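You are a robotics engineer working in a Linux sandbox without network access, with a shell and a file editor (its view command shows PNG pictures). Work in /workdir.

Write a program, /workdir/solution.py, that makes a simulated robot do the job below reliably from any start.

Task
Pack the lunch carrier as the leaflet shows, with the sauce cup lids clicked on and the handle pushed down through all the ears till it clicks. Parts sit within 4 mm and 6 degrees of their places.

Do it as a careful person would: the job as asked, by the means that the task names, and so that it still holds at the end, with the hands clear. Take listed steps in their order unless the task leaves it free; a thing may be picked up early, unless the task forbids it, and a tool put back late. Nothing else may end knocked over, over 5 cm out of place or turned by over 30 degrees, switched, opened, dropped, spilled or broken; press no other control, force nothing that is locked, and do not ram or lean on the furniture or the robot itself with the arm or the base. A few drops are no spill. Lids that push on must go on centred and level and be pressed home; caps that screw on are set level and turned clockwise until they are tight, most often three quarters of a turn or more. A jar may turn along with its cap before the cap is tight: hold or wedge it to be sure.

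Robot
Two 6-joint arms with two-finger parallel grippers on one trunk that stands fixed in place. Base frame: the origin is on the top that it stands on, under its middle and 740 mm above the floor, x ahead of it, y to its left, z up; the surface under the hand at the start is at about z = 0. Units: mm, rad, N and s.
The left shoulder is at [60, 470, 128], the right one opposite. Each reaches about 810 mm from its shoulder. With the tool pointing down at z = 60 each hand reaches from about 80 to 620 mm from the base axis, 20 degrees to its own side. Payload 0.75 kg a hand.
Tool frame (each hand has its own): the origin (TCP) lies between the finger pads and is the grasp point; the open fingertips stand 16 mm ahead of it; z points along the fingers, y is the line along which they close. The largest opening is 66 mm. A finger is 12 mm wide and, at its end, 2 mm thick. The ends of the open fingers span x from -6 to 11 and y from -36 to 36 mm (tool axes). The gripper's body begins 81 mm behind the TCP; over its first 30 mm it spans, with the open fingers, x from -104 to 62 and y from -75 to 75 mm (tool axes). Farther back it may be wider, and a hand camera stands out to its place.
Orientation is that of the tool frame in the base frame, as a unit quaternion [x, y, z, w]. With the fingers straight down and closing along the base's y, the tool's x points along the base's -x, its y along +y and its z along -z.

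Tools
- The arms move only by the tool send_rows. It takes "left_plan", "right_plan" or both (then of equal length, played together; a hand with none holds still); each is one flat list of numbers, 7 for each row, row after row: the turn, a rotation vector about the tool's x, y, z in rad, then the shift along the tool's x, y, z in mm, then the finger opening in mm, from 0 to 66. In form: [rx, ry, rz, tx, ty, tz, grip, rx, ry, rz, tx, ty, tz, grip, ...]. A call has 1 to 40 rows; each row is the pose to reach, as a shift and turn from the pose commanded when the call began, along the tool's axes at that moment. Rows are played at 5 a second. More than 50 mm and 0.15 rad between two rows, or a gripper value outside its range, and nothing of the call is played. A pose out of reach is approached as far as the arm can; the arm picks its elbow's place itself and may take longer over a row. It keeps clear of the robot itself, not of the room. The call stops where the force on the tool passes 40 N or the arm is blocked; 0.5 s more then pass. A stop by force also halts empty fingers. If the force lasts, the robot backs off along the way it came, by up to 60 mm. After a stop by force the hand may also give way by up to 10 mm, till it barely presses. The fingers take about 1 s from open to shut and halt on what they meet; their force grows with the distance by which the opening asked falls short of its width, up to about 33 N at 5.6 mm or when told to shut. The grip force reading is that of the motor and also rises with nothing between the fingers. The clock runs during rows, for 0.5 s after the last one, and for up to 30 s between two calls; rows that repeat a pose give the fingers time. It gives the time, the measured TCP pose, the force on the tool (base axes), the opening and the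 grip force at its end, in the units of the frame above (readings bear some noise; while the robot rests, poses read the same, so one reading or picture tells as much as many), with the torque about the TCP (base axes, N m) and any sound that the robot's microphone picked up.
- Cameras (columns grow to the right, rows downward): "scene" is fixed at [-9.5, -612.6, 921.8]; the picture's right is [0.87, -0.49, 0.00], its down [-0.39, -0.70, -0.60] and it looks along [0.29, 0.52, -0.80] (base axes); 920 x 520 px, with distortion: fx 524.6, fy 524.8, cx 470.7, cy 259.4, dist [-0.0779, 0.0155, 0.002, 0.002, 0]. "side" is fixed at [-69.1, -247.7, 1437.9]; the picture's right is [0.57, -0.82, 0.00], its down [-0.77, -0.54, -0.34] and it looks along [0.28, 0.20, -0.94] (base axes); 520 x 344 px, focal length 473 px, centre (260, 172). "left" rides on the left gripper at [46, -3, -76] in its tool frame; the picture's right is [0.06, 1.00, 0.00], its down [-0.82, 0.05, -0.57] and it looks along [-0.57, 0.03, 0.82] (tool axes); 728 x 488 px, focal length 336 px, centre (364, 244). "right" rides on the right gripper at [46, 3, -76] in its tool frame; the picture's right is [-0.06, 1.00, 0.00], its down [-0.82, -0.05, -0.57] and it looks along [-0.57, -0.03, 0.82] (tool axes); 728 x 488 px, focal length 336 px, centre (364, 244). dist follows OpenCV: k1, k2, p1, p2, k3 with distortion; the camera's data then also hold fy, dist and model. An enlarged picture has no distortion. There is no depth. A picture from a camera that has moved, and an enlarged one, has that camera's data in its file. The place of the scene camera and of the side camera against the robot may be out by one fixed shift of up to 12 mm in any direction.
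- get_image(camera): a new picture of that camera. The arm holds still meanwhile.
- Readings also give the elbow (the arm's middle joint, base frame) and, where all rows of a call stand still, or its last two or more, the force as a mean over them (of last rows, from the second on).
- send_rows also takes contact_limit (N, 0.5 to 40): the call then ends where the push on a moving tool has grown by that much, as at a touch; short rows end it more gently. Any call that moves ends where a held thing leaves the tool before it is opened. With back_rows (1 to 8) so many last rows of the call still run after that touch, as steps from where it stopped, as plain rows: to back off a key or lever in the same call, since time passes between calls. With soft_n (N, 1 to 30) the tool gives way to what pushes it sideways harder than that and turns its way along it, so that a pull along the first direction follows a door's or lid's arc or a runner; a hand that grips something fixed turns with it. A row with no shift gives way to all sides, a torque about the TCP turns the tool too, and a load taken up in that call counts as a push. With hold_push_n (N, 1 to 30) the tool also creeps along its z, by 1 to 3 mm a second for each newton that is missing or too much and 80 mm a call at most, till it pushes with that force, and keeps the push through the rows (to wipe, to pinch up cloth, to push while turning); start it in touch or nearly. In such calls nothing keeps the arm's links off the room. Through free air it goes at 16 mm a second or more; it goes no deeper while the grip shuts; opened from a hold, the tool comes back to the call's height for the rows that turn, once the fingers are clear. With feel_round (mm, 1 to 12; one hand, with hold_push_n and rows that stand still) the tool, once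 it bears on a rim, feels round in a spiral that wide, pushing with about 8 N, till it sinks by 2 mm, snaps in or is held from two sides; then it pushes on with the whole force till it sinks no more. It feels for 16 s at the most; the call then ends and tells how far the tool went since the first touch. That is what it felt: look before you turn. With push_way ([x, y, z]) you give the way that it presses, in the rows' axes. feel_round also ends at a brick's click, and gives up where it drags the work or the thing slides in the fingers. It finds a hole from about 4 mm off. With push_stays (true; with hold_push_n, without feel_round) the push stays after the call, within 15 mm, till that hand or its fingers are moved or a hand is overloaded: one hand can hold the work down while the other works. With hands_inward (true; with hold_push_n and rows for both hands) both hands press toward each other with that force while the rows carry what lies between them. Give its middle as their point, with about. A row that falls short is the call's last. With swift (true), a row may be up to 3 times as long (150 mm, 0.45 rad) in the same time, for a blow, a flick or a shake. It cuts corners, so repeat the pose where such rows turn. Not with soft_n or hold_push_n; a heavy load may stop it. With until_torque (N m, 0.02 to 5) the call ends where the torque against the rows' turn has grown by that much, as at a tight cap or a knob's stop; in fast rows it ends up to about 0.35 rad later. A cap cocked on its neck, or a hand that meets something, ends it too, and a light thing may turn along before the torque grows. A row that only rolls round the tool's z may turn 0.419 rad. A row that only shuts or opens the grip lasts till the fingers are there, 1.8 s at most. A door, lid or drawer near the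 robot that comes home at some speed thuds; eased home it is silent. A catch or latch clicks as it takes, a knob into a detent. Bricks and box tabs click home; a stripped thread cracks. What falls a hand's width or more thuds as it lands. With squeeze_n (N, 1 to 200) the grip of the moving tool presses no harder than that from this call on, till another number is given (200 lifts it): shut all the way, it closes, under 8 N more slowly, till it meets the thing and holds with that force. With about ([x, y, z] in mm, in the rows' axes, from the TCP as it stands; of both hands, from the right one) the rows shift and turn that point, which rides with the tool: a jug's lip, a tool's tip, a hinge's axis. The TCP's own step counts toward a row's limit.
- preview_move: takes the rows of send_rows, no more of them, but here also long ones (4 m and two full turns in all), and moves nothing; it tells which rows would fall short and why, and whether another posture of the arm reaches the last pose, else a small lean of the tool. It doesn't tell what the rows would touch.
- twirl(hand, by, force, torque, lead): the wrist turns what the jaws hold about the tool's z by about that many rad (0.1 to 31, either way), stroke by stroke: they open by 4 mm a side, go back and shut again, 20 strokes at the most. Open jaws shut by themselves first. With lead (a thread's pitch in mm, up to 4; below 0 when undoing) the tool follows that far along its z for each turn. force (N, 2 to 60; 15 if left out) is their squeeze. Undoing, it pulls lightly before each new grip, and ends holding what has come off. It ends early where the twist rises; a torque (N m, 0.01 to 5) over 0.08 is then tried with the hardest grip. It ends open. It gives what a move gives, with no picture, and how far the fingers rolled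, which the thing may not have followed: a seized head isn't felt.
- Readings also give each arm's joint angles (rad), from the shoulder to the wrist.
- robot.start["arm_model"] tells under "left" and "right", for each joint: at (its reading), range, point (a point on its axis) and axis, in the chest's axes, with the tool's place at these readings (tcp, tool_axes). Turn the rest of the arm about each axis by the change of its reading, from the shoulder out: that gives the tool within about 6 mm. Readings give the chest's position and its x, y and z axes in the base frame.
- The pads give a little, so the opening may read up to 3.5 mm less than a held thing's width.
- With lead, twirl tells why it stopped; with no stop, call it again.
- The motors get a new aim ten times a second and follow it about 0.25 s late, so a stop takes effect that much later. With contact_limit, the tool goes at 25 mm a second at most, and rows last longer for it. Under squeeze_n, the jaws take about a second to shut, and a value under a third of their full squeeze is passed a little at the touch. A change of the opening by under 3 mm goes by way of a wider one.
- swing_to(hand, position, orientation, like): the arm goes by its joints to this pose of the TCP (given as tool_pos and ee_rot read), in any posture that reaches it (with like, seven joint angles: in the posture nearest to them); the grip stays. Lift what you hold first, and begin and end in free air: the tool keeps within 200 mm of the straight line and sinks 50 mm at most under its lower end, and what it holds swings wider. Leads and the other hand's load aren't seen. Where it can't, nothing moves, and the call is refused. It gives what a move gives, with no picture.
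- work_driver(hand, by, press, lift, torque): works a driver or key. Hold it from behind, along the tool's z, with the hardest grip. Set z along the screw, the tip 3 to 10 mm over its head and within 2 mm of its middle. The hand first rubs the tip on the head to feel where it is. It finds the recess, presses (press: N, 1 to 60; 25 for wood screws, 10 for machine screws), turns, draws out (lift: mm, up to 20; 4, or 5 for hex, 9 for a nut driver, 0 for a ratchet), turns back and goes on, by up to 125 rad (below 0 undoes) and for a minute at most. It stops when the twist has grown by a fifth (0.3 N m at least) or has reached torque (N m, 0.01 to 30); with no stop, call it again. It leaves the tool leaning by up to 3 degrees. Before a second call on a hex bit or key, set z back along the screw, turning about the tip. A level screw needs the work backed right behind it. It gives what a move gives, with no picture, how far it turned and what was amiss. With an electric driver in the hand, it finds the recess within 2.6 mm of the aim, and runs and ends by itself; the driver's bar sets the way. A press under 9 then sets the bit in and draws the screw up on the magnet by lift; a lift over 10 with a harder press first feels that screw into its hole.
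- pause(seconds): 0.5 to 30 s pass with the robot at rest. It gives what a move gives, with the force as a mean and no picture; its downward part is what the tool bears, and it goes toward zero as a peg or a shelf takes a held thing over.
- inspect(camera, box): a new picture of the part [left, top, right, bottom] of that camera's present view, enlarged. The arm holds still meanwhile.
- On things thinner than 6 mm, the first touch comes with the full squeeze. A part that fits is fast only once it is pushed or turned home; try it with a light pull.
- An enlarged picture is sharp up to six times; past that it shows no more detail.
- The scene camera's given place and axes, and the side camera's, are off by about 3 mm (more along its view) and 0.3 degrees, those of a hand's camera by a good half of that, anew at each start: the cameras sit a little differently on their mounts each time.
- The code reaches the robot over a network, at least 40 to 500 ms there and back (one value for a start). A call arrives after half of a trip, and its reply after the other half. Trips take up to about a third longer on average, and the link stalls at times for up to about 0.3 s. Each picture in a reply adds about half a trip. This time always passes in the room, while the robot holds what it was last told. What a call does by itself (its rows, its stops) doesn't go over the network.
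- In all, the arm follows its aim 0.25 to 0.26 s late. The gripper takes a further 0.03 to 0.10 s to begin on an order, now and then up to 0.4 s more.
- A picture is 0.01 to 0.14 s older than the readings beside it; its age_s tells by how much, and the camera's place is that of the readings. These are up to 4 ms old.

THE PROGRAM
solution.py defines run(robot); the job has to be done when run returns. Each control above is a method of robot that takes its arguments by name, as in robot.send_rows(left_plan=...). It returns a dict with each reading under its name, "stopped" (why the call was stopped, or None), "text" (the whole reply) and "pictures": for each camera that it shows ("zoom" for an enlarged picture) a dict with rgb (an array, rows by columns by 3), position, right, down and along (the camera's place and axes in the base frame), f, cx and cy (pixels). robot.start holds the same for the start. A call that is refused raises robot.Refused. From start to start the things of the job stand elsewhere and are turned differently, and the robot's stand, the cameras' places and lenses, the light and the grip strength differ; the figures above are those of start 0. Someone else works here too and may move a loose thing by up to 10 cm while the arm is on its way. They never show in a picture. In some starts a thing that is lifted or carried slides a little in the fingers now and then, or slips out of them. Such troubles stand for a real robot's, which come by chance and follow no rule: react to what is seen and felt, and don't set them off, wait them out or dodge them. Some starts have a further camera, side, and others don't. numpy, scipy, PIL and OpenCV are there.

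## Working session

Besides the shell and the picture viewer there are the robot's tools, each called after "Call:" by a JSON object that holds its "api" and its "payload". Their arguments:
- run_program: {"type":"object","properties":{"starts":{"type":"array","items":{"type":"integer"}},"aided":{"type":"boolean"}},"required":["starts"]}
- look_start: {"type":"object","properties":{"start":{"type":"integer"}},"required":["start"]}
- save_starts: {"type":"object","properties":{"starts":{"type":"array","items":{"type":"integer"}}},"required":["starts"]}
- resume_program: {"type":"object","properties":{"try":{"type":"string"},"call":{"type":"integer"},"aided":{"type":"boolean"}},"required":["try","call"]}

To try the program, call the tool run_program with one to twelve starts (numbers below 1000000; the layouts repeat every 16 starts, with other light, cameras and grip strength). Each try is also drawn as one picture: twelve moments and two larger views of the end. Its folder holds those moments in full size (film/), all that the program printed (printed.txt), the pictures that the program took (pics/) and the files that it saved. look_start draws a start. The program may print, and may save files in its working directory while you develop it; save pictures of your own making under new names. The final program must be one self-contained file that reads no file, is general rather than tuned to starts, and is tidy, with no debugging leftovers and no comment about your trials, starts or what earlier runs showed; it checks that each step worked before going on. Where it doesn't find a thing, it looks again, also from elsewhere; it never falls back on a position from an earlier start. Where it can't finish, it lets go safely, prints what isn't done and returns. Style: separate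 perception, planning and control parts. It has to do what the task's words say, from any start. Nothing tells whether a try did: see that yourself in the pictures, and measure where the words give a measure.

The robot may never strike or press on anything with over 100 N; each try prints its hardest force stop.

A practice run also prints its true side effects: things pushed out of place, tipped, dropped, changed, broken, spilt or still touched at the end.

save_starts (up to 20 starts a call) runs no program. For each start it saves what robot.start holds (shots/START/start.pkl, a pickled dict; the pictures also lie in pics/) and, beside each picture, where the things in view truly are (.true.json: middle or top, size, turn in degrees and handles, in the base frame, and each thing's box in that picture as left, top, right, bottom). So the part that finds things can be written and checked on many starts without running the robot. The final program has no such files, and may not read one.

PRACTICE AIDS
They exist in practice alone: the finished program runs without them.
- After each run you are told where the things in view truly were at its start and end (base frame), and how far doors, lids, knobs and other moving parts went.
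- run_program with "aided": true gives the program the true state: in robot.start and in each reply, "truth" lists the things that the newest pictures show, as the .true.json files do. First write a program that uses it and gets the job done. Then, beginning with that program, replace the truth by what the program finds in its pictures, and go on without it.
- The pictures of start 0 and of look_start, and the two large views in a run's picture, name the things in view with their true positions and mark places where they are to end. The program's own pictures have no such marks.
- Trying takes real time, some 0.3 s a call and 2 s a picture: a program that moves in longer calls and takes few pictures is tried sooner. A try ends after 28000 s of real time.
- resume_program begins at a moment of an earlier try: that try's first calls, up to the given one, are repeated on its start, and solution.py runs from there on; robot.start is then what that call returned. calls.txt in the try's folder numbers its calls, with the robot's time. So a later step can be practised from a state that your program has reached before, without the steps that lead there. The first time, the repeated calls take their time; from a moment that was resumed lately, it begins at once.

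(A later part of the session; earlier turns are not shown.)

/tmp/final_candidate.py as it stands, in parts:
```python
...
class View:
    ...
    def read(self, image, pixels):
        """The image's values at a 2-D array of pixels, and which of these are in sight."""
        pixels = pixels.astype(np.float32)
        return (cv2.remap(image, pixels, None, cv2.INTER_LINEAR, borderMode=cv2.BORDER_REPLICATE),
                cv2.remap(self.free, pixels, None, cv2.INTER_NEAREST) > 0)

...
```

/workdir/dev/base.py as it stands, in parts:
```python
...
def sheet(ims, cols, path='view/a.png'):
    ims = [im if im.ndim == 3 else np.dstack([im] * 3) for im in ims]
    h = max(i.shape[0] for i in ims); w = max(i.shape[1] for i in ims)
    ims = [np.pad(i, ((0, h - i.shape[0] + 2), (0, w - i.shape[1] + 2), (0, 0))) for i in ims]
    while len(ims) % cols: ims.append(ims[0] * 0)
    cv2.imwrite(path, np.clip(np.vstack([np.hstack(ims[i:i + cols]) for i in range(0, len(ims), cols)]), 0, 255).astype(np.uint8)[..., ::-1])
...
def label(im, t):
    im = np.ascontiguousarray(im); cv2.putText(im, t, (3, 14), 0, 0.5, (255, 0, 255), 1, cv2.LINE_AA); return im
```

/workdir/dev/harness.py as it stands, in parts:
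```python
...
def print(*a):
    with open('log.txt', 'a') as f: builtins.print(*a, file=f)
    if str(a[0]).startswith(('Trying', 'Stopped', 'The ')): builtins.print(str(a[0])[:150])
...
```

```bash
cd /workdir && cat > dev/j32.py <<'E'
import numpy as np
D = {
61: ([(185,-10,165),(185,-11,165),(184,-10,165)],(184,-10),[(178,-37),(193,19)],[(179,-33,164),(191,13,164)],(185,-10,-15)),
62: ([(200,-3,-17),(199,-4,-17),(200,-4,163)],(199,-3),[(208,24),(193,-30)],[(206,18,163),(191,-28,163)],(200,-3,-17)),
63: ([(202,-3,-17),(201,-4,162),(200,-3,162)],(200,-2),[(193,-29),(210,22)],[(191,-26,162),(208,18,161)],(202,-3,-18)),
64: ([(254,-30,-24),(254,-31,-24),(254,-32,-23)],(254,-31),[(242,-55),(266,-5)],[(243,-54,-24)],(254,-30,-23)),
65: ([(232,2,-20),(232,1,160),(232,1,161)],(232,2),[(240,27),(222,-26)],[(223,-19,160),(242,23,-21)],(232,2,-19)),
66: ([(203,-4,-17),(203,-5,-17),(203,-6,163)],(202,-5),[(196,-32),(212,22)],[(196,-26,163),(210,19,-18)],(203,-4,-17)),
67: ([(247,-6,-21),(247,-6,-22),(248,-6,159)],(248,-6),[(236,-33),(257,20)],[(257,16,-23),(238,-28,157)],(247,-6,-21)),
68: ([(199,-36,-17),(199,-37,-17),(199,-37,-18)],(199,-36),[(208,-10),(191,-64)],[(191,-59,160),(206,-15,162)],(199,-36,-18)),
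69: ([(242,-4,-20),(242,-4,-21),(243,-5,160)],(242,-4),[(251,23),(232,-30)],[(234,-27,-21),(253,19,157)],(242,-4,-19)),
70: ([(248,9,-22),(249,10,157),(249,10,158)],(250,11),[(260,36),(238,-17)],[(241,-12,-24),(260,33,157)],(248,9,-22)),
71: ([(191,-24,-17),(190,-24,163),(191,-23,-16)],(190,-22),[(182,-51),(199,4)],[(181,-47,-18),(195,0,163)],(191,-24,-17)),
72: ([(258,-17,-24),(258,-17,-24),(258,-17,157)],(258,-16),[(269,7),(247,-42)],[(248,-39,-25),(267,5,-21)],(258,-17,-24))}
def off(t, p, y):
    a = np.radians(t[2]); d = np.subtract(p[:2], t[:2]); u = d @ (np.cos(a), np.sin(a)); v = d @ (-np.sin(a), np.cos(a)); return np.hypot(u, abs(v) - y)
ang = lambda a, b: abs((a - b + 90) % 180 - 90)
for s, (T, lid, cups, rolls, h) in D.items():
    print(s, 'tins %.1f' % max(off(T[0], T[1], 0), off(T[1], T[2], 0), off(T[0], T[2], 0), off(T[2], lid, 0)), 'cups', [round(off(T[0], c, 28), 1).item() for c in cups], 'rolls', [round(off(T[1], r, 24), 1).item() for r in rolls], 'turn', max([ang(r[2], T[1][2]) for r in rolls] + [ang(t[2], T[0][2]) for t in (*T, h)]))
E
python3 dev/j32.py; ls runs/032_start64/pics | tail -60 | grep png | tr '\n' ' '; ls runs/032_start64/pics | grep -c png; ls runs/032_start64 runs/032_start64/film
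```

```text
61 tins 1.4 cups [0.3, 2.1] rolls [1.2, 0.8] turn 1
62 tins 1.4 cups [0.3, 1.2] rolls [1.0, 1.4] turn 0
63 tins 2.0 cups [1.1, 1.8] rolls [2.7, 0.9] turn 1
64 tins 2.0 cups [0.8, 0.8] rolls [1.6] turn 1
65 tins 1.0 cups [2.1, 1.7] rolls [2.7, 1.9] turn 1
66 tins 2.0 cups [1.7, 1.1] rolls [2.0, 1.0] turn 1
67 tins 1.0 cups [1.3, 0.1] rolls [1.0, 0.3] turn 1
68 tins 1.0 cups [1.1, 1.2] rolls [1.4, 1.0] turn 3
69 tins 1.4 cups [0.9, 0.5] rolls [0.8, 2.5] turn 2
70 tins 1.4 cups [1.8, 0.5] rolls [1.4, 1.9] turn 1
71 tins 1.4 cups [0.8, 1.2] rolls [2.0, 2.3] turn 1
72 tins 1.0 cups [1.6, 0.7] rolls [0.2, 0.8] turn 3
334_left.png 335_zoom.png 340_left.png 341_zoom.png 348_right.png 351_left.png 352_zoom.png 355_left.png 358_right.png 361_right.png 371_right.png 372_zoom.png 375_right.png 376_zoom.png 383_right.png 384_zoom.png 387_right.png 390_right.png 402_left.png 403_zoom.png 406_left.png 407_zoom.png 410_left.png 411_zoom.png 416_right.png 417_zoom.png 431_left.png 433_right.png 434_zoom.png 437_right.png 124
runs/032_start64:
calls.txt
film
film.png
pics
printed.txt
solution.py

runs/032_start64/film:
00_0s.png
01_33s.png
02_80s.png
03_107s.png
04_133s.png
05_166s.png
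06_221s.png
07_274s.png
08_341s.png
09_424s.png
10_561s.png
11_689s.png
```

View /workdir/runs/032_start64/film.png

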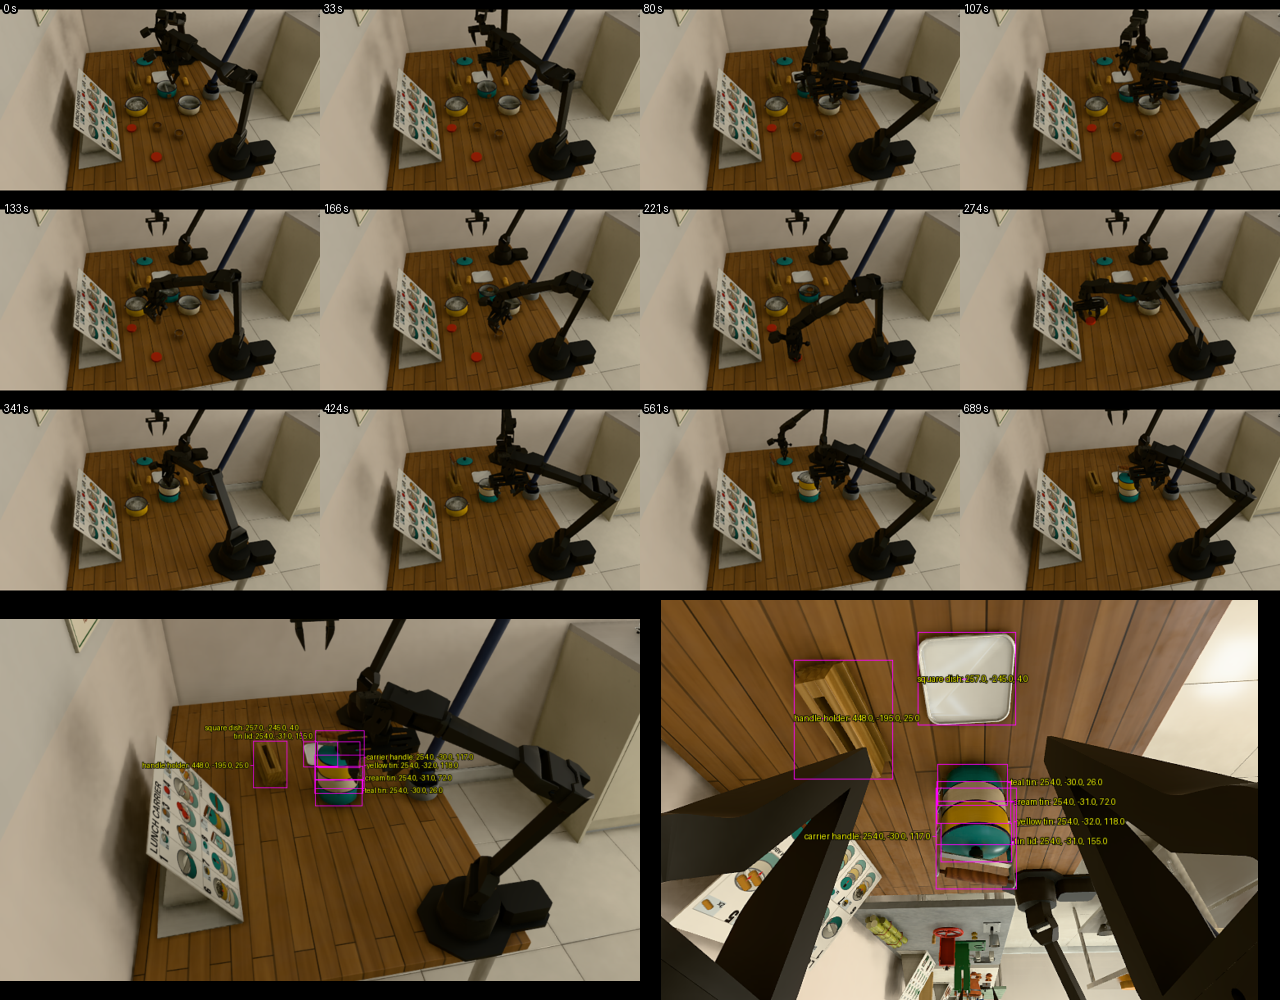

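```bash
cd /workdir && ls runs/032_start64/pics | grep png | sed -n '76,96p' | tr '\n' ' '; head -3 runs/032_start64/calls.txt | cut -c1-200; grep -ci "click\|snap" runs/032_start*/calls.txt | tr '\n' ' '; cat runs/032_start*/printed.txt | cut -c1-100; python3 - <<'E'
exec(open('dev/base.py').read())
fs = sorted(glob.glob('runs/032_start64/pics/*.png'))[76:92]
sheet([label(cv2.resize(cv2.imread(f)[..., ::-1], (364, 244)), f[-14:]) for f in fs], 4)
E
```

```text
263_right.png 264_zoom.png 271_right.png 272_zoom.png 278_right.png 279_zoom.png 283_right.png 286_right.png 296_right.png 297_zoom.png 301_right.png 302_zoom.png 306_right.png 307_zoom.png 314_right.png 315_zoom.png 318_right.png 321_left.png 324_left.png 334_left.png 335_zoom.png 1 0.1 s inspect
2 0.4 s inspect
3 0.6 s inspect
runs/032_start61/calls.txt:0 runs/032_start62/calls.txt:0 runs/032_start63/calls.txt:0 runs/032_start64/calls.txt:0 runs/032_start65/calls.txt:0 runs/032_start66/calls.txt:0 runs/032_start67/calls.txt:0 runs/032_start68/calls.txt:0 runs/032_start69/calls.txt:0 runs/032_start70/calls.txt:0 runs/032_start71/calls.txt:0 runs/032_start72/calls.txt:0 Trying again: stopped in row 12 (left hand): the held thing left the tool; the commanded pose is now
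Trying again: the sauce cup is not to be seen
Trying again: stopped in row 11 (left hand): the held thing left the tool; the commanded pose is now
```

View /workdir/view/a.png

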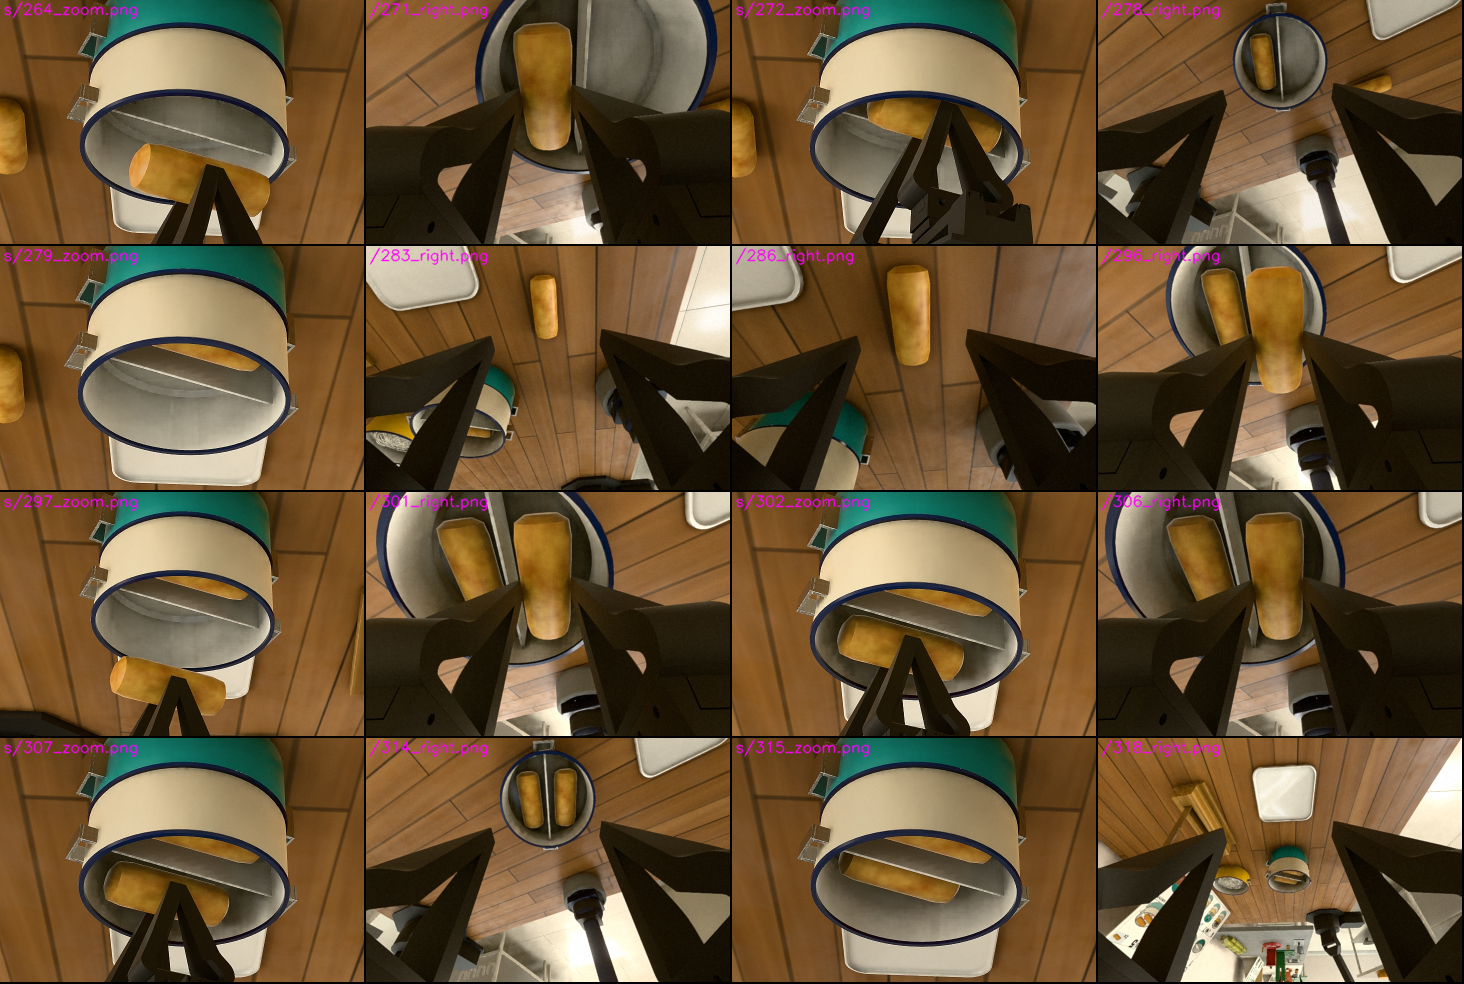

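```bash
cd /workdir && cat > dev/t36.py <<'E'
exec(open('dev/base.py').read())
ims = []
for s in sys.argv[1:]:
    fs = sorted(glob.glob('runs/%s/pics/*.png' % s.replace('_', '_start')), key=lambda f: int(f.split('/')[-1].split('_')[0]))
    z = ['zoom' in f for f in fs]
    for i in range(20, len(fs) - 4):
        if all(z[i:i + 4]) and not z[i + 4]:
            print(s, fs[i])
            ims += [label(cv2.resize(cv2.imread(f)[..., ::-1], (330, 220)), s[4:] + ' ' + f.split('/')[-1]) for f in fs[i - 3:i] + fs[i + 2:i + 4]]
sheet(ims, 5)
E
python3 dev/t36.py 032_62 032_63 032_68
```

```text
032_62 runs/032_start62/pics/134_zoom.png
032_63 runs/032_start63/pics/088_zoom.png
032_68 runs/032_start68/pics/237_zoom.png
```

View /workdir/view/a.png

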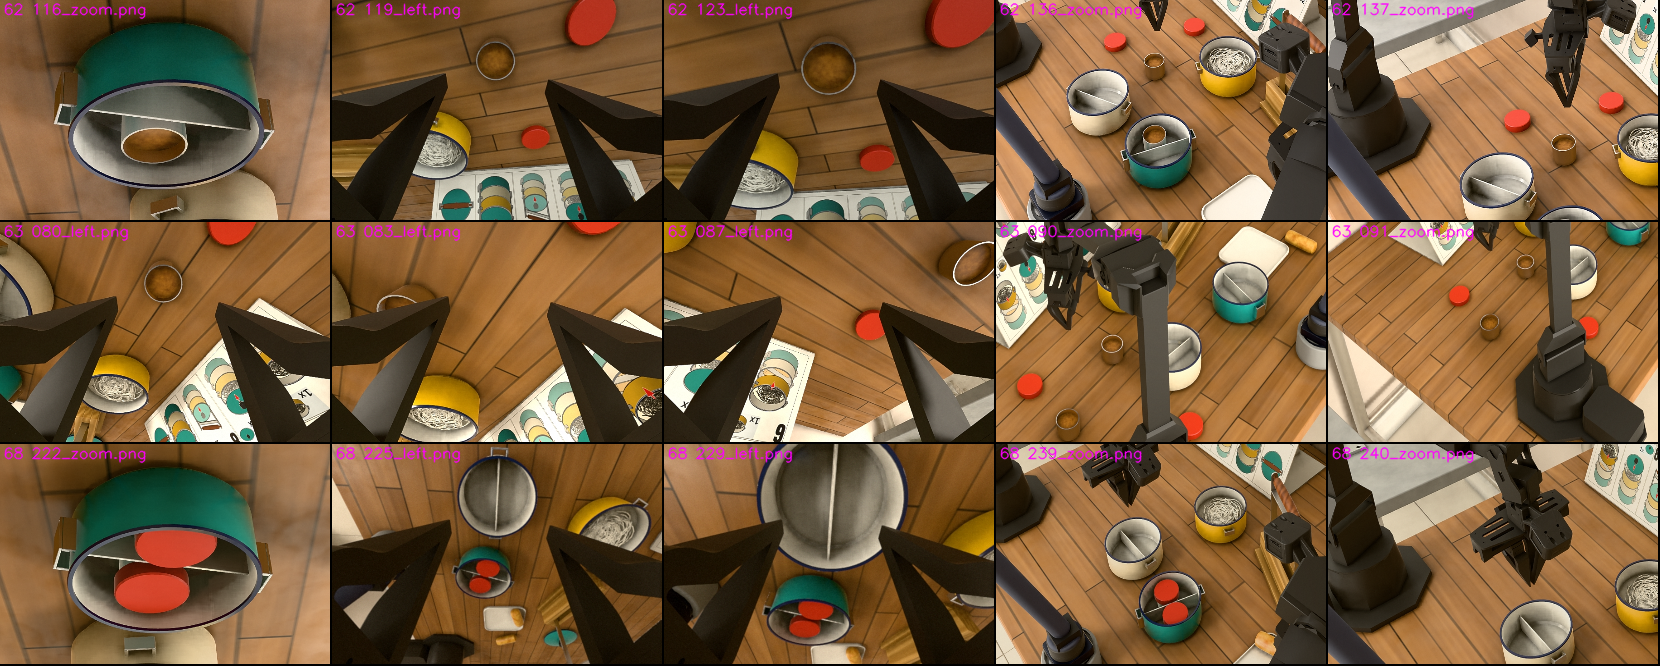

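Call:
{"api": "run_program", "payload": {"starts": [73,74,75,76,20009,31018,42027,53036,64004,75014,86018,97025]}}

```text
start 73: the program ran to its end; ended at 766 s after 436 calls; force stops 0; side effects: none; picture: runs/033_start73/film.png
truly, at the start (base frame, mm): teal tin middle [225.0, -68.0, 26.0], turned -90.0 degrees; cream tin middle [181.0, 121.0, 26.0], turned -98.0 degrees; yellow tin middle [446.0, 74.0, 26.0], turned -147.0 degrees; tin lid middle [534.0, -383.0, 17.0], turned 112.0 degrees; sauce cup middle [163.0, 253.0, 16.0], turned -60.0 degrees; spring roll middle [293.0, -272.0, 17.0], turned -165.0 degrees; sauce cup middle [318.0, 309.0, 16.0], turned -116.0 degrees; spring roll middle [110.0, -197.0, 13.0], turned -152.0 degrees; sauce cup lid middle [236.0, 401.0, 6.0], turned 123.0 degrees; sauce cup lid middle [445.0, 218.0, 6.0], turned 153.0 degrees; carrier handle middle [427.0, -184.0, 107.0], turned -103.0 degrees; square dish middle [260.0, -229.0, 4.0], turned -81.0 degrees; leaflet middle [676.0, 158.0, 133.0], turned -89.0 degrees; handle holder middle [429.0, -185.0, 25.0], turned -103.0 degrees
truly, at the end (base frame, mm): teal tin middle [243.0, -25.0, 26.0], turned 159.0 degrees; cream tin middle [244.0, -26.0, 72.0], turned -20.0 degrees; yellow tin middle [244.0, -26.0, 118.0], turned 161.0 degrees; tin lid middle [244.0, -24.0, 155.0], turned -72.0 degrees; sauce cup middle [234.0, -53.0, 23.0], turned -112.0 degrees; spring roll middle [253.0, -5.0, 66.0], turned -19.0 degrees; sauce cup middle [253.0, 1.0, 23.0], turned 163.0 degrees; spring roll middle [234.0, -48.0, 66.0], turned 161.0 degrees; sauce cup lid middle [234.0, -53.0, 36.0], turned 26.0 degrees; sauce cup lid middle [253.0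, 1.0, 36.0], turned 102.0 degrees; carrier handle middle [244.0, -25.0, 117.0], turned -19.0 degrees; square dish middle [260.0, -229.0, 4.0], turned -81.0 degrees; handle holder middle [427.0, -185.0, 25.0], turned -103.0 degrees

start 74: the program ran to its end; ended at 810 s after 430 calls; force stops 0; side effects: none; picture: runs/033_start74/film.png
truly, at the start (base frame, mm): teal tin middle [281.0, -92.0, 26.0], turned -88.0 degrees; cream tin middle [248.0, 104.0, 26.0], turned -74.0 degrees; yellow tin middle [462.0, 57.0, 26.0], turned -98.0 degrees; tin lid middle [415.0, -412.0, 17.0], turned -140.0 degrees; sauce cup middle [413.0, 385.0, 16.0], turned -165.0 degrees; spring roll middle [147.0, -240.0, 13.0], turned 104.0 degrees; sauce cup middle [266.0, 434.0, 16.0], turned -130.0 degrees; spring roll middle [122.0, -130.0, 13.0], turned -102.0 degrees; sauce cup lid middle [480.0, 251.0, 6.0], turned 153.0 degrees; sauce cup lid middle [355.0, 265.0, 6.0], turned -27.0 degrees; carrier handle middle [422.0, -169.0, 107.0], turned -75.0 degrees; handle holder middle [424.0, -168.0, 25.0], turned -75.0 degrees; square dish middle [257.0, -245.0, 4.0], turned -90.0 degrees; leaflet middle [663.0, 158.0, 133.0], turned -92.0 degrees
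truly, at the end (base frame, mm): teal tin middle [197.0, -27.0, 26.0], turned -16.0 degrees; cream tin middle [196.0, -27.0, 72.0], turned -16.0 degrees; yellow tin middle [196.0, -27.0, 118.0], turned 165.0 degrees; tin lid middle [195.0, -26.0, 155.0], turned -81.0 degrees; spring roll middle [189.0, -50.0, 66.0], turned 164.0 degrees; sauce cup middle [204.0, 0.0, 23.0], turned 139.0 degrees; spring roll middle [203.0, -3.0, 66.0], turned -17.0 degrees; sauce cup lid middle [204.0, 0.0, 36.0], turned 92.0 degrees; sauce cup lid middle [188.0, -54.0, 36.0], turned -103.0 degrees; carrier handle middle [197.0, -27.0, 117.0], turned -15.0 degrees; square dish middle [257.0, -245.0, 4.0], turned -90.0 degrees; handle holder middle [423.0, -168.0, 25.0], turned -74.0 degrees

start 75: the program ran to its end; ended at 801 s after 404 calls; force stops 0; side effects: none; picture: runs/033_start75/film.png
truly, at the start (base frame, mm): teal tin middle [224.0, -47.0, 26.0], turned 86.0 degrees; cream tin middle [125.0, 151.0, 26.0], turned 38.0 degrees; yellow tin middle [433.0, 53.0, 26.0], turned -95.0 degrees; tin lid middle [384.0, -466.0, 17.0], turned 59.0 degrees; sauce cup middle [308.0, 148.0, 16.0], turned 49.0 degrees; spring roll middle [110.0, -262.0, 13.0], turned -19.0 degrees; sauce cup middle [286.0, 415.0, 16.0], turned 162.0 degrees; spring roll middle [257.0, -235.0, 17.0], turned 162.0 degrees; sauce cup lid middle [141.0, 327.0, 6.0], turned 55.0 degrees; sauce cup lid middle [428.0, 277.0, 6.0], turned 45.0 degrees; carrier handle middle [457.0, -171.0, 107.0], turned -95.0 degrees; square dish middle [274.0, -265.0, 4.0], turned -69.0 degrees
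truly, at the end (base frame, mm): teal tin middle [200.0, 0.0, 26.0], turned -17.0 degrees; cream tin middle [200.0, 0.0, 72.0], turned 163.0 degrees; yellow tin middle [200.0, 0.0, 118.0], turned 164.0 degrees; tin lid middle [200.0, 1.0, 155.0], turned 134.0 degrees; sauce cup middle [209.0, 26.0, 23.0], turned 4.0 degrees; spring roll middle [194.0, -24.0, 66.0], turned -17.0 degrees; sauce cup middle [192.0, -26.0, 23.0], turned 70.0 degrees; spring roll middle [208.0, 22.0, 66.0], turned 163.0 degrees; sauce cup lid middle [192.0, -26.0, 36.0], turned 8.0 degrees; sauce cup lid middle [209.0, 26.0, 36.0], turned -30.0 degrees; carrier handle middle [200.0, 0.0, 117.0], turned -16.0 degrees; square dish middle [274.0, -265.0, 4.0], turned -69.0 degrees; handle holder middle [459.0, -171.0, 25.0], turned -95.0 degrees

start 76: the program ran to its end; ended at 968 s after 578 calls; force stops 0; side effects: none; picture: runs/033_start76/film.png
truly, at the start (base frame, mm): teal tin middle [206.0, -64.0, 26.0], turned 8.0 degrees; cream tin middle [180.0, 123.0, 26.0], turned -66.0 degrees; yellow tin middle [440.0, 51.0, 26.0], turned 21.0 degrees; tin lid middle [426.0, -458.0, 17.0], turned -146.0 degrees; sauce cup middle [327.0, 256.0, 16.0], turned 176.0 degrees; spring roll middle [259.0, -276.0, 17.0], turned 82.0 degrees; sauce cup middle [125.0, 254.0, 16.0], turned 179.0 degrees; spring roll middle [251.0, -404.0, 13.0], turned 158.0 degrees; sauce cup lid middle [409.0, 295.0, 6.0], turned -72.0 degrees; sauce cup lid middle [300.0, 405.0, 6.0], turned 91.0 degrees; carrier handle middle [411.0, -172.0, 107.0], turned -69.0 degrees; handle holder middle [413.0, -172.0, 25.0], turned -69.0 degrees; square dish middle [226.0, -262.0, 4.0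], turned -96.0 degrees
truly, at the end (base frame, mm): teal tin middle [200.0, -34.0, 26.0], turned 162.0 degrees; cream tin middle [199.0, -35.0, 72.0], turned 162.0 degrees; yellow tin middle [199.0, -34.0, 118.0], turned -18.0 degrees; tin lid middle [198.0, -34.0, 155.0], turned -75.0 degrees; sauce cup middle [191.0, -62.0, 23.0], turned 74.0 degrees; spring roll middle [190.0, -57.0, 66.0], turned 161.0 degrees; sauce cup middle [209.0, -7.0, 23.0], turned 146.0 degrees; spring roll middle [207.0, -13.0, 66.0], turned -19.0 degrees; carrier handle middle [200.0, -34.0, 117.0], turned -18.0 degrees; square dish middle [226.0, -262.0, 4.0], turned -96.0 degrees; handle holder middle [413.0, -172.0, 25.0], turned -69.0 degrees
Trying again: stopped in row 11 (left hand): the held thing left the tool; the commanded pose is now the measured one
Trying again: stopped in row 11 (right hand): the held thing left the tool; the commanded pose is now the measured one
Trying again: stopped in row 11 (left hand): the held thing left the tool; the commanded pose is now the measured one

start 20009: the program ran to its end; ended at 694 s after 395 calls; force stops 0; side effects: none; picture: runs/033_start20009/film.png
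truly, at the start (base frame, mm): teal tin middle [225.0, -68.0, 26.0], turned -90.0 degrees; cream tin middle [181.0, 121.0, 26.0], turned -98.0 degrees; yellow tin middle [446.0, 74.0, 26.0], turned -147.0 degrees; tin lid middle [534.0, -383.0, 17.0], turned 112.0 degrees; sauce cup middle [163.0, 253.0, 16.0], turned -60.0 degrees; spring roll middle [293.0, -272.0, 17.0], turned -165.0 degrees; sauce cup middle [318.0, 309.0, 16.0], turned -116.0 degrees; spring roll middle [110.0, -197.0, 13.0], turned -152.0 degrees; sauce cup lid middle [236.0, 401.0, 6.0], turned 123.0 degrees; sauce cup lid middle [445.0, 218.0, 6.0], turned 153.0 degrees; carrier handle middle [427.0, -184.0, 107.0], turned -103.0 degrees; square dish middle [260.0, -229.0, 4.0], turned -81.0 degrees; handle holder middle [429.0, -185.0, 25.0], turned -103.0 degrees; leaflet middle [676.0, 158.0, 133.0], turned -89.0 degrees
truly, at the end (base frame, mm): teal tin middle [244.0, -25.0, 26.0], turned 157.0 degrees; cream tin middle [244.0, -24.0, 72.0], turned -23.0 degrees; yellow tin middle [244.0, -23.0, 118.0], turned 157.0 degrees; tin lid middle [243.0, -22.0, 155.0], turned 164.0 degrees; sauce cup middle [232.0, -50.0, 23.0], turned -113.0 degrees; spring roll middle [253.0, -2.0, 66.0], turned -24.0 degrees; sauce cup middle [254.0, 1.0, 23.0], turned 162.0 degrees; spring roll middle [234.0, -45.0, 66.0], turned 157.0 degrees; sauce cup lid middle [232.0, -50.0, 36.0], turned 25.0 degrees; sauce cup lid middle [254.0, 1.0, 36.0], turned 100.0 degrees; carrier handle middle [244.0, -25.0, 117.0], turned -23.0 degrees; square dish middle [260.0, -229.0, 4.0], turned -81.0 degrees; handle holder middle [429.0, -185.0, 25.0], turned -103.0 degrees

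start 31018: the program ran to its end; ended at 754 s after 406 calls; force stops 0; side effects: none; picture: runs/033_start31018/film.png
truly, at the start (base frame, mm): teal tin middle [281.0, -92.0, 26.0], turned -88.0 degrees; cream tin middle [248.0, 104.0, 26.0], turned -73.0 degrees; yellow tin middle [462.0, 57.0, 26.0], turned -98.0 degrees; tin lid middle [415.0, -412.0, 17.0], turned -140.0 degrees; sauce cup middle [413.0, 385.0, 16.0], turned -165.0 degrees; spring roll middle [147.0, -240.0, 13.0], turned 104.0 degrees; sauce cup middle [266.0, 434.0, 16.0], turned -130.0 degrees; spring roll middle [123.0, -130.0, 13.0], turned -102.0 degrees; sauce cup lid middle [480.0, 251.0, 6.0], turned 153.0 degrees; sauce cup lid middle [355.0, 265.0, 6.0], turned -27.0 degrees; carrier handle middle [422.0, -169.0, 107.0], turned -75.0 degrees; square dish middle [257.0, -245.0, 4.0], turned -90.0 degrees; leaflet middle [662.0, 158.0, 133.0], turned -92.0 degrees; handle holder middle [424.0, -168.0, 25.0], turned -75.0 degrees
truly, at the end (base frame, mm): teal tin middle [195.0, -34.0, 26.0], turned -17.0 degrees; cream tin middle [195.0, -35.0, 72.0], turned -17.0 degrees; yellow tin middle [195.0, -35.0, 118.0], turned 163.0 degrees; tin lid middle [195.0, -34.0, 155.0], turned -82.0 degrees; sauce cup middle [188.0, -60.0, 23.0], turned -77.0 degrees; spring roll middle [187.0, -58.0, 66.0], turned 163.0 degrees; sauce cup middle [203.0, -9.0, 23.0], turned 138.0 degrees; spring roll middle [201.0, -12.0, 66.0], turned -18.0 degrees; sauce cup lid middle [203.0, -9.0, 36.0], turned 91.0 degrees; sauce cup lid middle [188.0, -60.0, 36.0], turned 74.0 degrees; carrier handle middle [195.0, -34.0, 117.0], turned -17.0 degrees; square dish middle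 [257.0, -245.0, 4.0], turned -90.0 degrees; handle holder middle [424.0, -168.0, 25.0], turned -75.0 degrees

start 42027: the program ran to its end; ended at 1019 s after 564 calls; force stops 0; side effects: none; picture: runs/033_start42027/film.png
truly, at the start (base frame, mm): teal tin middle [224.0, -47.0, 26.0], turned 86.0 degrees; cream tin middle [125.0, 151.0, 26.0], turned 38.0 degrees; yellow tin middle [433.0, 53.0, 26.0], turned -95.0 degrees; tin lid middle [384.0, -466.0, 17.0], turned 59.0 degrees; sauce cup middle [308.0, 148.0, 16.0], turned 49.0 degrees; spring roll middle [110.0, -262.0, 13.0], turned -19.0 degrees; sauce cup middle [286.0, 415.0, 16.0], turned 162.0 degrees; spring roll middle [257.0, -235.0, 17.0], turned 162.0 degrees; sauce cup lid middle [141.0, 327.0, 6.0], turned 55.0 degrees; sauce cup lid middle [428.0, 277.0, 6.0], turned 45.0 degrees; carrier handle middle [457.0, -171.0, 107.0], turned -95.0 degrees; square dish middle [274.0, -265.0, 4.0], turned -69.0 degrees; leaflet middle [655.0, 118.0, 133.0], turned -95.0 degrees
truly, at the end (base frame, mm): teal tin middle [201.0, 7.0, 26.0], turned -19.0 degrees; cream tin middle [201.0, 6.0, 72.0], turned -19.0 degrees; yellow tin middle [202.0, 6.0, 118.0], turned 161.0 degrees; tin lid middle [202.0, 6.0, 155.0], turned 132.0 degrees; sauce cup middle [211.0, 34.0, 23.0], turned -15.0 degrees; spring roll middle [192.0, -17.0, 66.0], turned 161.0 degrees; sauce cup middle [190.0, -19.0, 23.0], turned 68.0 degrees; spring roll middle [209.0, 30.0, 66.0], turned 161.0 degrees; sauce cup lid middle [190.0, -19.0, 36.0], turned 6.0 degrees; sauce cup lid middle [211.0, 34.0, 36.0], turned -37.0 degrees; carrier handle middle [201.0, 7.0, 117.0], turned -19.0 degrees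; square dish middle [274.0, -265.0, 4.0], turned -69.0 degrees; handle holder middle [458.0, -171.0, 25.0], turned -95.0 degrees
Trying again: the fingers do not get round the spring roll
Trying again: the cream tin is not to be seen
Trying again: the cream tin is not to be seen

start 53036: the program ran to its end; ended at 660 s after 382 calls; force stops 0; side effects: none; picture: runs/033_start53036/film.png
truly, at the start (base frame, mm): teal tin middle [206.0, -64.0, 26.0], turned 8.0 degrees; cream tin middle [180.0, 123.0, 26.0], turned -66.0 degrees; yellow tin middle [440.0, 52.0, 26.0], turned 21.0 degrees; tin lid middle [427.0, -458.0, 17.0], turned -146.0 degrees; sauce cup middle [327.0, 256.0, 16.0], turned 176.0 degrees; spring roll middle [259.0, -276.0, 17.0], turned 82.0 degrees; sauce cup middle [125.0, 254.0, 16.0], turned 179.0 degrees; spring roll middle [251.0, -404.0, 13.0], turned 158.0 degrees; sauce cup lid middle [409.0, 295.0, 6.0], turned -72.0 degrees; sauce cup lid middle [300.0, 405.0, 6.0], turned 91.0 degrees; carrier handle middle [411.0, -172.0, 107.0], turned -69.0 degrees; square dish middle [226.0, -262.0, 4.0], turned -96.0 degrees; handle holder middle [413.0, -171.0, 25.0], turned -69.0 degrees
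truly, at the end (base frame, mm): teal tin middle [162.0, -43.0, 26.0], turned 166.0 degrees; cream tin middle [162.0, -44.0, 72.0], turned -14.0 degrees; yellow tin middle [161.0, -44.0, 118.0], turned -14.0 degrees; tin lid middle [161.0, -43.0, 155.0], turned -71.0 degrees; sauce cup middle [154.0, -70.0, 23.0], turned 86.0 degrees; spring roll middle [157.0, -67.0, 66.0], turned 166.0 degrees; sauce cup middle [168.0, -15.0, 23.0], turned 151.0 degrees; spring roll middle [169.0, -20.0, 66.0], turned -15.0 degrees; sauce cup lid middle [154.0, -70.0, 36.0], turned -146.0 degrees; sauce cup lid middle [168.0, -15.0, 36.0], turned 3.0 degrees; carrier handle middle [162.0, -43.0, 117.0], turned -14.0 degrees; square dish middle [226.0, -262.0, 4.0], turned -96.0 degrees; handle holder middle [412.0, -172.0, 25.0], turned -69.0 degrees

start 64004: the program ran to its end; ended at 730 s after 411 calls; force stops 0; side effects: none; picture: runs/033_start64004/film.png
truly, at the start (base frame, mm): teal tin middle [243.0, -42.0, 26.0], turned -76.0 degrees; cream tin middle [219.0, 134.0, 26.0], turned 91.0 degrees; yellow tin middle [426.0, 83.0, 26.0], turned 68.0 degrees; tin lid middle [485.0, -368.0, 17.0], turned -55.0 degrees; sauce cup middle [328.0, 353.0, 16.0], turned 160.0 degrees; spring roll middle [283.0, -377.0, 13.0], turned 29.0 degrees; sauce cup middle [358.0, 279.0, 16.0], turned 91.0 degrees; spring roll middle [303.0, -227.0, 17.0], turned 109.0 degrees; sauce cup lid middle [487.0, 298.0, 6.0], turned -100.0 degrees; sauce cup lid middle [173.0, 264.0, 6.0], turned -145.0 degrees; carrier handle middle [426.0, -125.0, 107.0], turned -113.0 degrees; square dish middle [266.0, -257.0, 4.0], turned -87.0 degrees; leaflet middle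 [652.0, 253.0, 133.0], turned -87.0 degrees
truly, at the end (base frame, mm): teal tin middle [156.0, -24.0, 26.0], turned 167.0 degrees; cream tin middle [155.0, -24.0, 72.0], turned 167.0 degrees; yellow tin middle [154.0, -25.0, 118.0], turned -13.0 degrees; tin lid middle [154.0, -24.0, 155.0], turned 7.0 degrees; sauce cup middle [163.0, 5.0, 23.0], turned 103.0 degrees; spring roll middle [149.0, -46.0, 66.0], turned 166.0 degrees; sauce cup middle [150.0, -52.0, 23.0], turned 32.0 degrees; spring roll middle [160.0, -1.0, 66.0], turned 167.0 degrees; sauce cup lid middle [163.0, 5.0, 36.0], turned -68.0 degrees; sauce cup lid middle [150.0, -52.0, 36.0], turned 171.0 degrees; carrier handle middle [156.0, -24.0, 117.0], turned -13.0 degrees; square dish middle [266.0, -257.0, 4.0], turned -87.0 degrees

start 75014: the program ran to its end; ended at 676 s after 394 calls; force stops 0; side effects: none; picture: runs/033_start75014/film.png
truly, at the start (base frame, mm): teal tin middle [260.0, -72.0, 26.0], turned -93.0 degrees; cream tin middle [183.0, 162.0, 26.0], turned 73.0 degrees; yellow tin middle [410.0, 15.0, 26.0], turned -97.0 degrees; tin lid middle [382.0, -470.0, 17.0], turned -42.0 degrees; sauce cup middle [423.0, 294.0, 16.0], turned -150.0 degrees; spring roll middle [144.0, -322.0, 13.0], turned -81.0 degrees; sauce cup middle [317.0, 233.0, 16.0], turned -38.0 degrees; spring roll middle [139.0, -55.0, 13.0], turned 93.0 degrees; sauce cup lid middle [442.0, 145.0, 6.0], turned -61.0 degrees; sauce cup lid middle [173.0, 361.0, 6.0], turned -10.0 degrees; carrier handle middle [397.0, -184.0, 107.0], turned -91.0 degrees; handle holder middle [399.0, -184.0, 25.0], turned -91.0 degrees; square dish middle [257.0, -245.0, 4.0],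 turned -90.0 degrees; leaflet middle [632.0, 276.0, 133.0], turned -97.0 degrees
truly, at the end (base frame, mm): teal tin middle [249.0, 2.0, 26.0], turned -21.0 degrees; cream tin middle [249.0, 1.0, 72.0], turned 159.0 degrees; yellow tin middle [248.0, 2.0, 118.0], turned 159.0 degrees; tin lid middle [248.0, 3.0, 155.0], turned 26.0 degrees; sauce cup middle [238.0, -23.0, 23.0], turned 129.0 degrees; spring roll middle [239.0, -21.0, 66.0], turned -21.0 degrees; sauce cup middle [259.0, 30.0, 23.0], turned -149.0 degrees; spring roll middle [258.0, 25.0, 66.0], turned 158.0 degrees; sauce cup lid middle [238.0, -23.0, 36.0], turned -67.0 degrees; sauce cup lid middle [259.0, 30.0, 36.0], turned -75.0 degrees; carrier handle middle [249.0, 2.0, 117.0], turned -21.0 degrees; square dish middle [257.0, -245.0, 4.0], turned -90.0 degrees; handle holder middle [398.0, -184.0, 25.0], turned -91.0 degrees; leaflet middle [632.0, 276.0, 133.0], turned -97.0 degrees

start 86018: the program ran to its end; ended at 884 s after 399 calls; force stops 0; side effects: none; picture: runs/033_start86018/film.png
truly, at the start (base frame, mm): teal tin middle [261.0, -38.0, 26.0], turned -94.0 degrees; cream tin middle [95.0, 154.0, 26.0], turned -96.0 degrees; yellow tin middle [467.0, 74.0, 26.0], turned 178.0 degrees; tin lid middle [297.0, -415.0, 17.0], turned -145.0 degrees; sauce cup middle [326.0, 311.0, 16.0], turned 104.0 degrees; spring roll middle [147.0, -329.0, 13.0], turned 26.0 degrees; sauce cup middle [320.0, 142.0, 16.0], turned -54.0 degrees; spring roll middle [127.0, -151.0, 13.0], turned 17.0 degrees; sauce cup lid middle [438.0, 294.0, 6.0], turned -97.0 degrees; sauce cup lid middle [453.0, 193.0, 6.0], turned 42.0 degrees; carrier handle middle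 [416.0, -135.0, 107.0], turned -73.0 degrees; handle holder middle [418.0, -134.0, 25.0], turned -73.0 degrees; square dish middle [257.0, -245.0, 4.0], turned -90.0 degrees; leaflet middle [676.0, 137.0, 133.0], turned -91.0 degrees
truly, at the end (base frame, mm): teal tin middle [200.0, 10.0, 26.0], turned -16.0 degrees; cream tin middle [200.0, 10.0, 72.0], turned -16.0 degrees; yellow tin middle [199.0, 10.0, 118.0], turned 164.0 degrees; tin lid middle [198.0, 11.0, 155.0], turned -87.0 degrees; sauce cup middle [192.0, -19.0, 23.0], turned 28.0 degrees; spring roll middle [191.0, -14.0, 66.0], turned 163.0 degrees; sauce cup middle [207.0, 37.0, 23.0], turned -101.0 degrees; spring roll middle [206.0, 34.0, 66.0], turned 165.0 degrees; sauce cup lid middle [207.0, 37.0, 36.0], turned -173.0 degrees; sauce cup lid middle [192.0, -19.0, 36.0], turned 10.0 degrees; carrier handle middle [200.0, 10.0, 117.0], turned -16.0 degrees; square dish middle [257.0, -245.0, 4.0], turned -90.0 degrees; handle holder middle [417.0, -135.0, 25.0], turned -73.0 degrees

start 97025: the program ran to its end; ended at 720 s after 403 calls; force stops 0; side effects: none; picture: runs/033_start97025/film.png
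truly, at the start (base frame, mm): teal tin middle [278.0, 42.0, 26.0], turned -99.0 degrees; cream tin middle [198.0, 241.0, 26.0], turned 113.0 degrees; yellow tin middle [372.0, 230.0, 26.0], turned 97.0 degrees; tin lid middle [429.0, -245.0, 17.0], turned 5.0 degrees; sauce cup middle [444.0, 401.0, 16.0], turned -25.0 degrees; spring roll middle [176.0, -303.0, 13.0], turned -54.0 degrees; sauce cup middle [516.0, 321.0, 16.0], turned 67.0 degrees; spring roll middle [118.0, -79.0, 13.0], turned 0.0 degrees; sauce cup lid middle [272.0, 392.0, 6.0], turned -132.0 degrees; sauce cup lid middle [407.0, 524.0, 6.0], turned -51.0 degrees; carrier handle middle [489.0, -66.0, 107.0], turned -67.0 degrees; leaflet middle [666.0, 274.0, 133.0], turned -88.0 degrees
truly, at the end (base frame, mm): teal tin middle [232.0, 9.0, 26.0], turned -19.0 degrees; cream tin middle [233.0, 9.0, 72.0], turned 160.0 degrees; yellow tin middle [232.0, 9.0, 118.0], turned 161.0 degrees; tin lid middle [232.0, 11.0, 155.0], turned 60.0 degrees; sauce cup middle [241.0, 36.0, 23.0], turned -119.0 degrees; spring roll middle [224.0, -11.0, 66.0], turned 160.0 degrees; sauce cup middle [224.0, -17.0, 23.0], turned 106.0 degrees; spring roll middle [242.0, 31.0, 66.0], turned 159.0 degrees; sauce cup lid middle [241.0, 36.0, 36.0], turned 134.0 degrees; sauce cup lid middle [224.0, -17.0, 36.0], turned -175.0 degrees; carrier handle middle [232.0, 9.0, 117.0], turned -19.0 degrees; square dish middle [257.0, -145.0, 4.0], turned -90.0 degrees
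Trying again: the fingers do not get round the spring roll
```

```bash
cd /workdir && python3 - <<'E'
s = open('dev/j32.py').read(); i = s.index('D = {'); j = s.index('def off')
exec(s[:i] + '''D = {
73: ([(243,-25,159),(244,-26,-20),(244,-26,161)],(244,-24),[(234,-53),(253,1)],[(253,-5,-19),(234,-48,161)],(244,-25,-19)),
74: ([(197,-27,-16),(196,-27,-16),(196,-27,165)],(195,-26),[(204,0),(188,-54)],[(189,-50,164),(203,-3,-17)],(197,-27,-15)),
75: ([(200,0,-17),(200,0,163),(200,0,164)],(200,1),[(209,26),(192,-26)],[(194,-24,-17),(208,22,163)],(200,0,-16)),
76: ([(200,-34,162),(199,-35,162),(199,-34,-18)],(198,-34),[(191,-62),(209,-7)],[(190,-57,161),(207,-13,-19)],(200,-34,-18)),
20009: ([(244,-25,157),(244,-24,-23),(244,-23,157)],(243,-22),[(232,-50),(254,1)],[(253,-2,-24),(234,-45,157)],(244,-25,-23)),
31018: ([(195,-34,-17),(195,-35,-17),(195,-35,163)],(195,-34),[(188,-60),(203,-9)],[(187,-58,163),(201,-12,-18)],(195,-34,-17)),
42027: ([(201,7,-19),(201,6,-19),(202,6,161)],(202,6),[(211,34),(190,-19)],[(192,-17,161),(209,30,161)],(201,7,-19)),
53036: ([(162,-43,166),(162,-44,-14),(161,-44,-14)],(161,-43),[(154,-70),(168,-15)],[(157,-67,166),(169,-20,-15)],(162,-43,-14)),
64004: ([(156,-24,167),(155,-24,167),(154,-25,-13)],(154,-24),[(163,5),(150,-52)],[(149,-46,166),(160,-1,167)],(156,-24,-13)),
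75014: ([(249,2,-21),(249,1,159),(248,2,159)],(248,3),[(238,-23),(259,30)],[(239,-21,-21),(258,25,158)],(249,2,-21)),
86018: ([(200,10,-16),(200,10,-16),(199,10,164)],(198,11),[(192,-19),(207,37)],[(191,-14,163),(206,34,165)],(200,10,-16)),
97025: ([(232,9,-19),(233,9,160),(232,9,161)],(232,11),[(241,36),(224,-17)],[(224,-11,160),(242,31,159)],(232,9,-19))}
''' + s[j:])
E
python3 dev/t36.py 033_76 033_42027 033_97025 033_74; for s in 42027 97025; do ls runs/033_start$s/pics | grep png | sed 's/.png//;s/_left/L/;s/_right/R/;s/_zoom/z/' | awk '$1+0>200' | tr '\n' ' '; echo; done
```

```text
73 tins 2.0 cups [2.1, 0.1] rolls [1.7, 1.9] turn 2
74 tins 1.4 cups [0.7, 1.3] rolls [0.4, 1.0] turn 1
75 tins 1.0 cups [1.1, 0.8] rolls [1.5, 1.4] turn 1
76 tins 1.4 cups [1.4, 0.5] rolls [1.8, 1.0] turn 1
20009 tins 2.0 cups [1.3, 1.0] rolls [0.4, 1.3] turn 1
31018 tins 1.0 cups [1.4, 1.8] rolls [1.0, 1.0] turn 1
42027 tins 1.4 cups [1.0, 1.9] rolls [1.2, 1.3] turn 0
53036 tins 1.4 cups [1.2, 1.1] rolls [0.9, 1.4] turn 1
64004 tins 2.2 cups [1.9, 0.8] rolls [1.5, 0.6] turn 1
75014 tins 1.4 cups [1.5, 1.9] rolls [1.5, 1.6] turn 1
86018 tins 1.4 cups [2.1, 0.7] rolls [2.6, 1.1] turn 1
97025 tins 2.0 cups [0.5, 1.2] rolls [2.7, 1.0] turn 1
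033_76 runs/033_start76/pics/097_zoom.png
033_76 runs/033_start76/pics/373_zoom.png
033_76 runs/033_start76/pics/468_zoom.png
202L 203z 210L 211z 215L 218L 228L 229z 232L 233z 240R 243L 244z 247L 251R 254R 263R 264z 269R 270z 276R 277z 281R 285R 296R 297z 302R 303z 306R 307z 314R 315z 318R 322R 330R 331z 335R 336z 342R 343z 346R 351R 359R 360z 363R 368R 376R 377z 390R 391z 394R 398R 406R 407z 419R 420z 424R 427L 430L 437L 438z 442L 443z 450L 451z 454L 457R 461R 470R 471z 478R 479z 482R 483z 490R 491z 494R 497L 500L 510L 511z 516L 517z 523R 526L 527z 530L 533R 536R 546R 547z 551R 552z 558R 559z 563R 566R 576L 577z 580L 581z 584L 585z 594R 595z 608L 610R 611z 614R 
201L 202z 209L 210z 213L 216L 225L 226z 231L 232z 238R 241L 242z 246L 249R 252R 263R 264z 268R 269z 275R 276z 280R 284R 293R 294z 298R 299z 305R 306z 309R 314R 322R 323z 326R 330L 333L 341L 342z 346L 347z 353R 356L 357z 360L 363R 367R 375R 376z 379R 380z 387R 388z 391R 394R 406L 407z 410L 411z 414L 415z 423R 424z 427R 428z 441L 443R 444z 448R 
```

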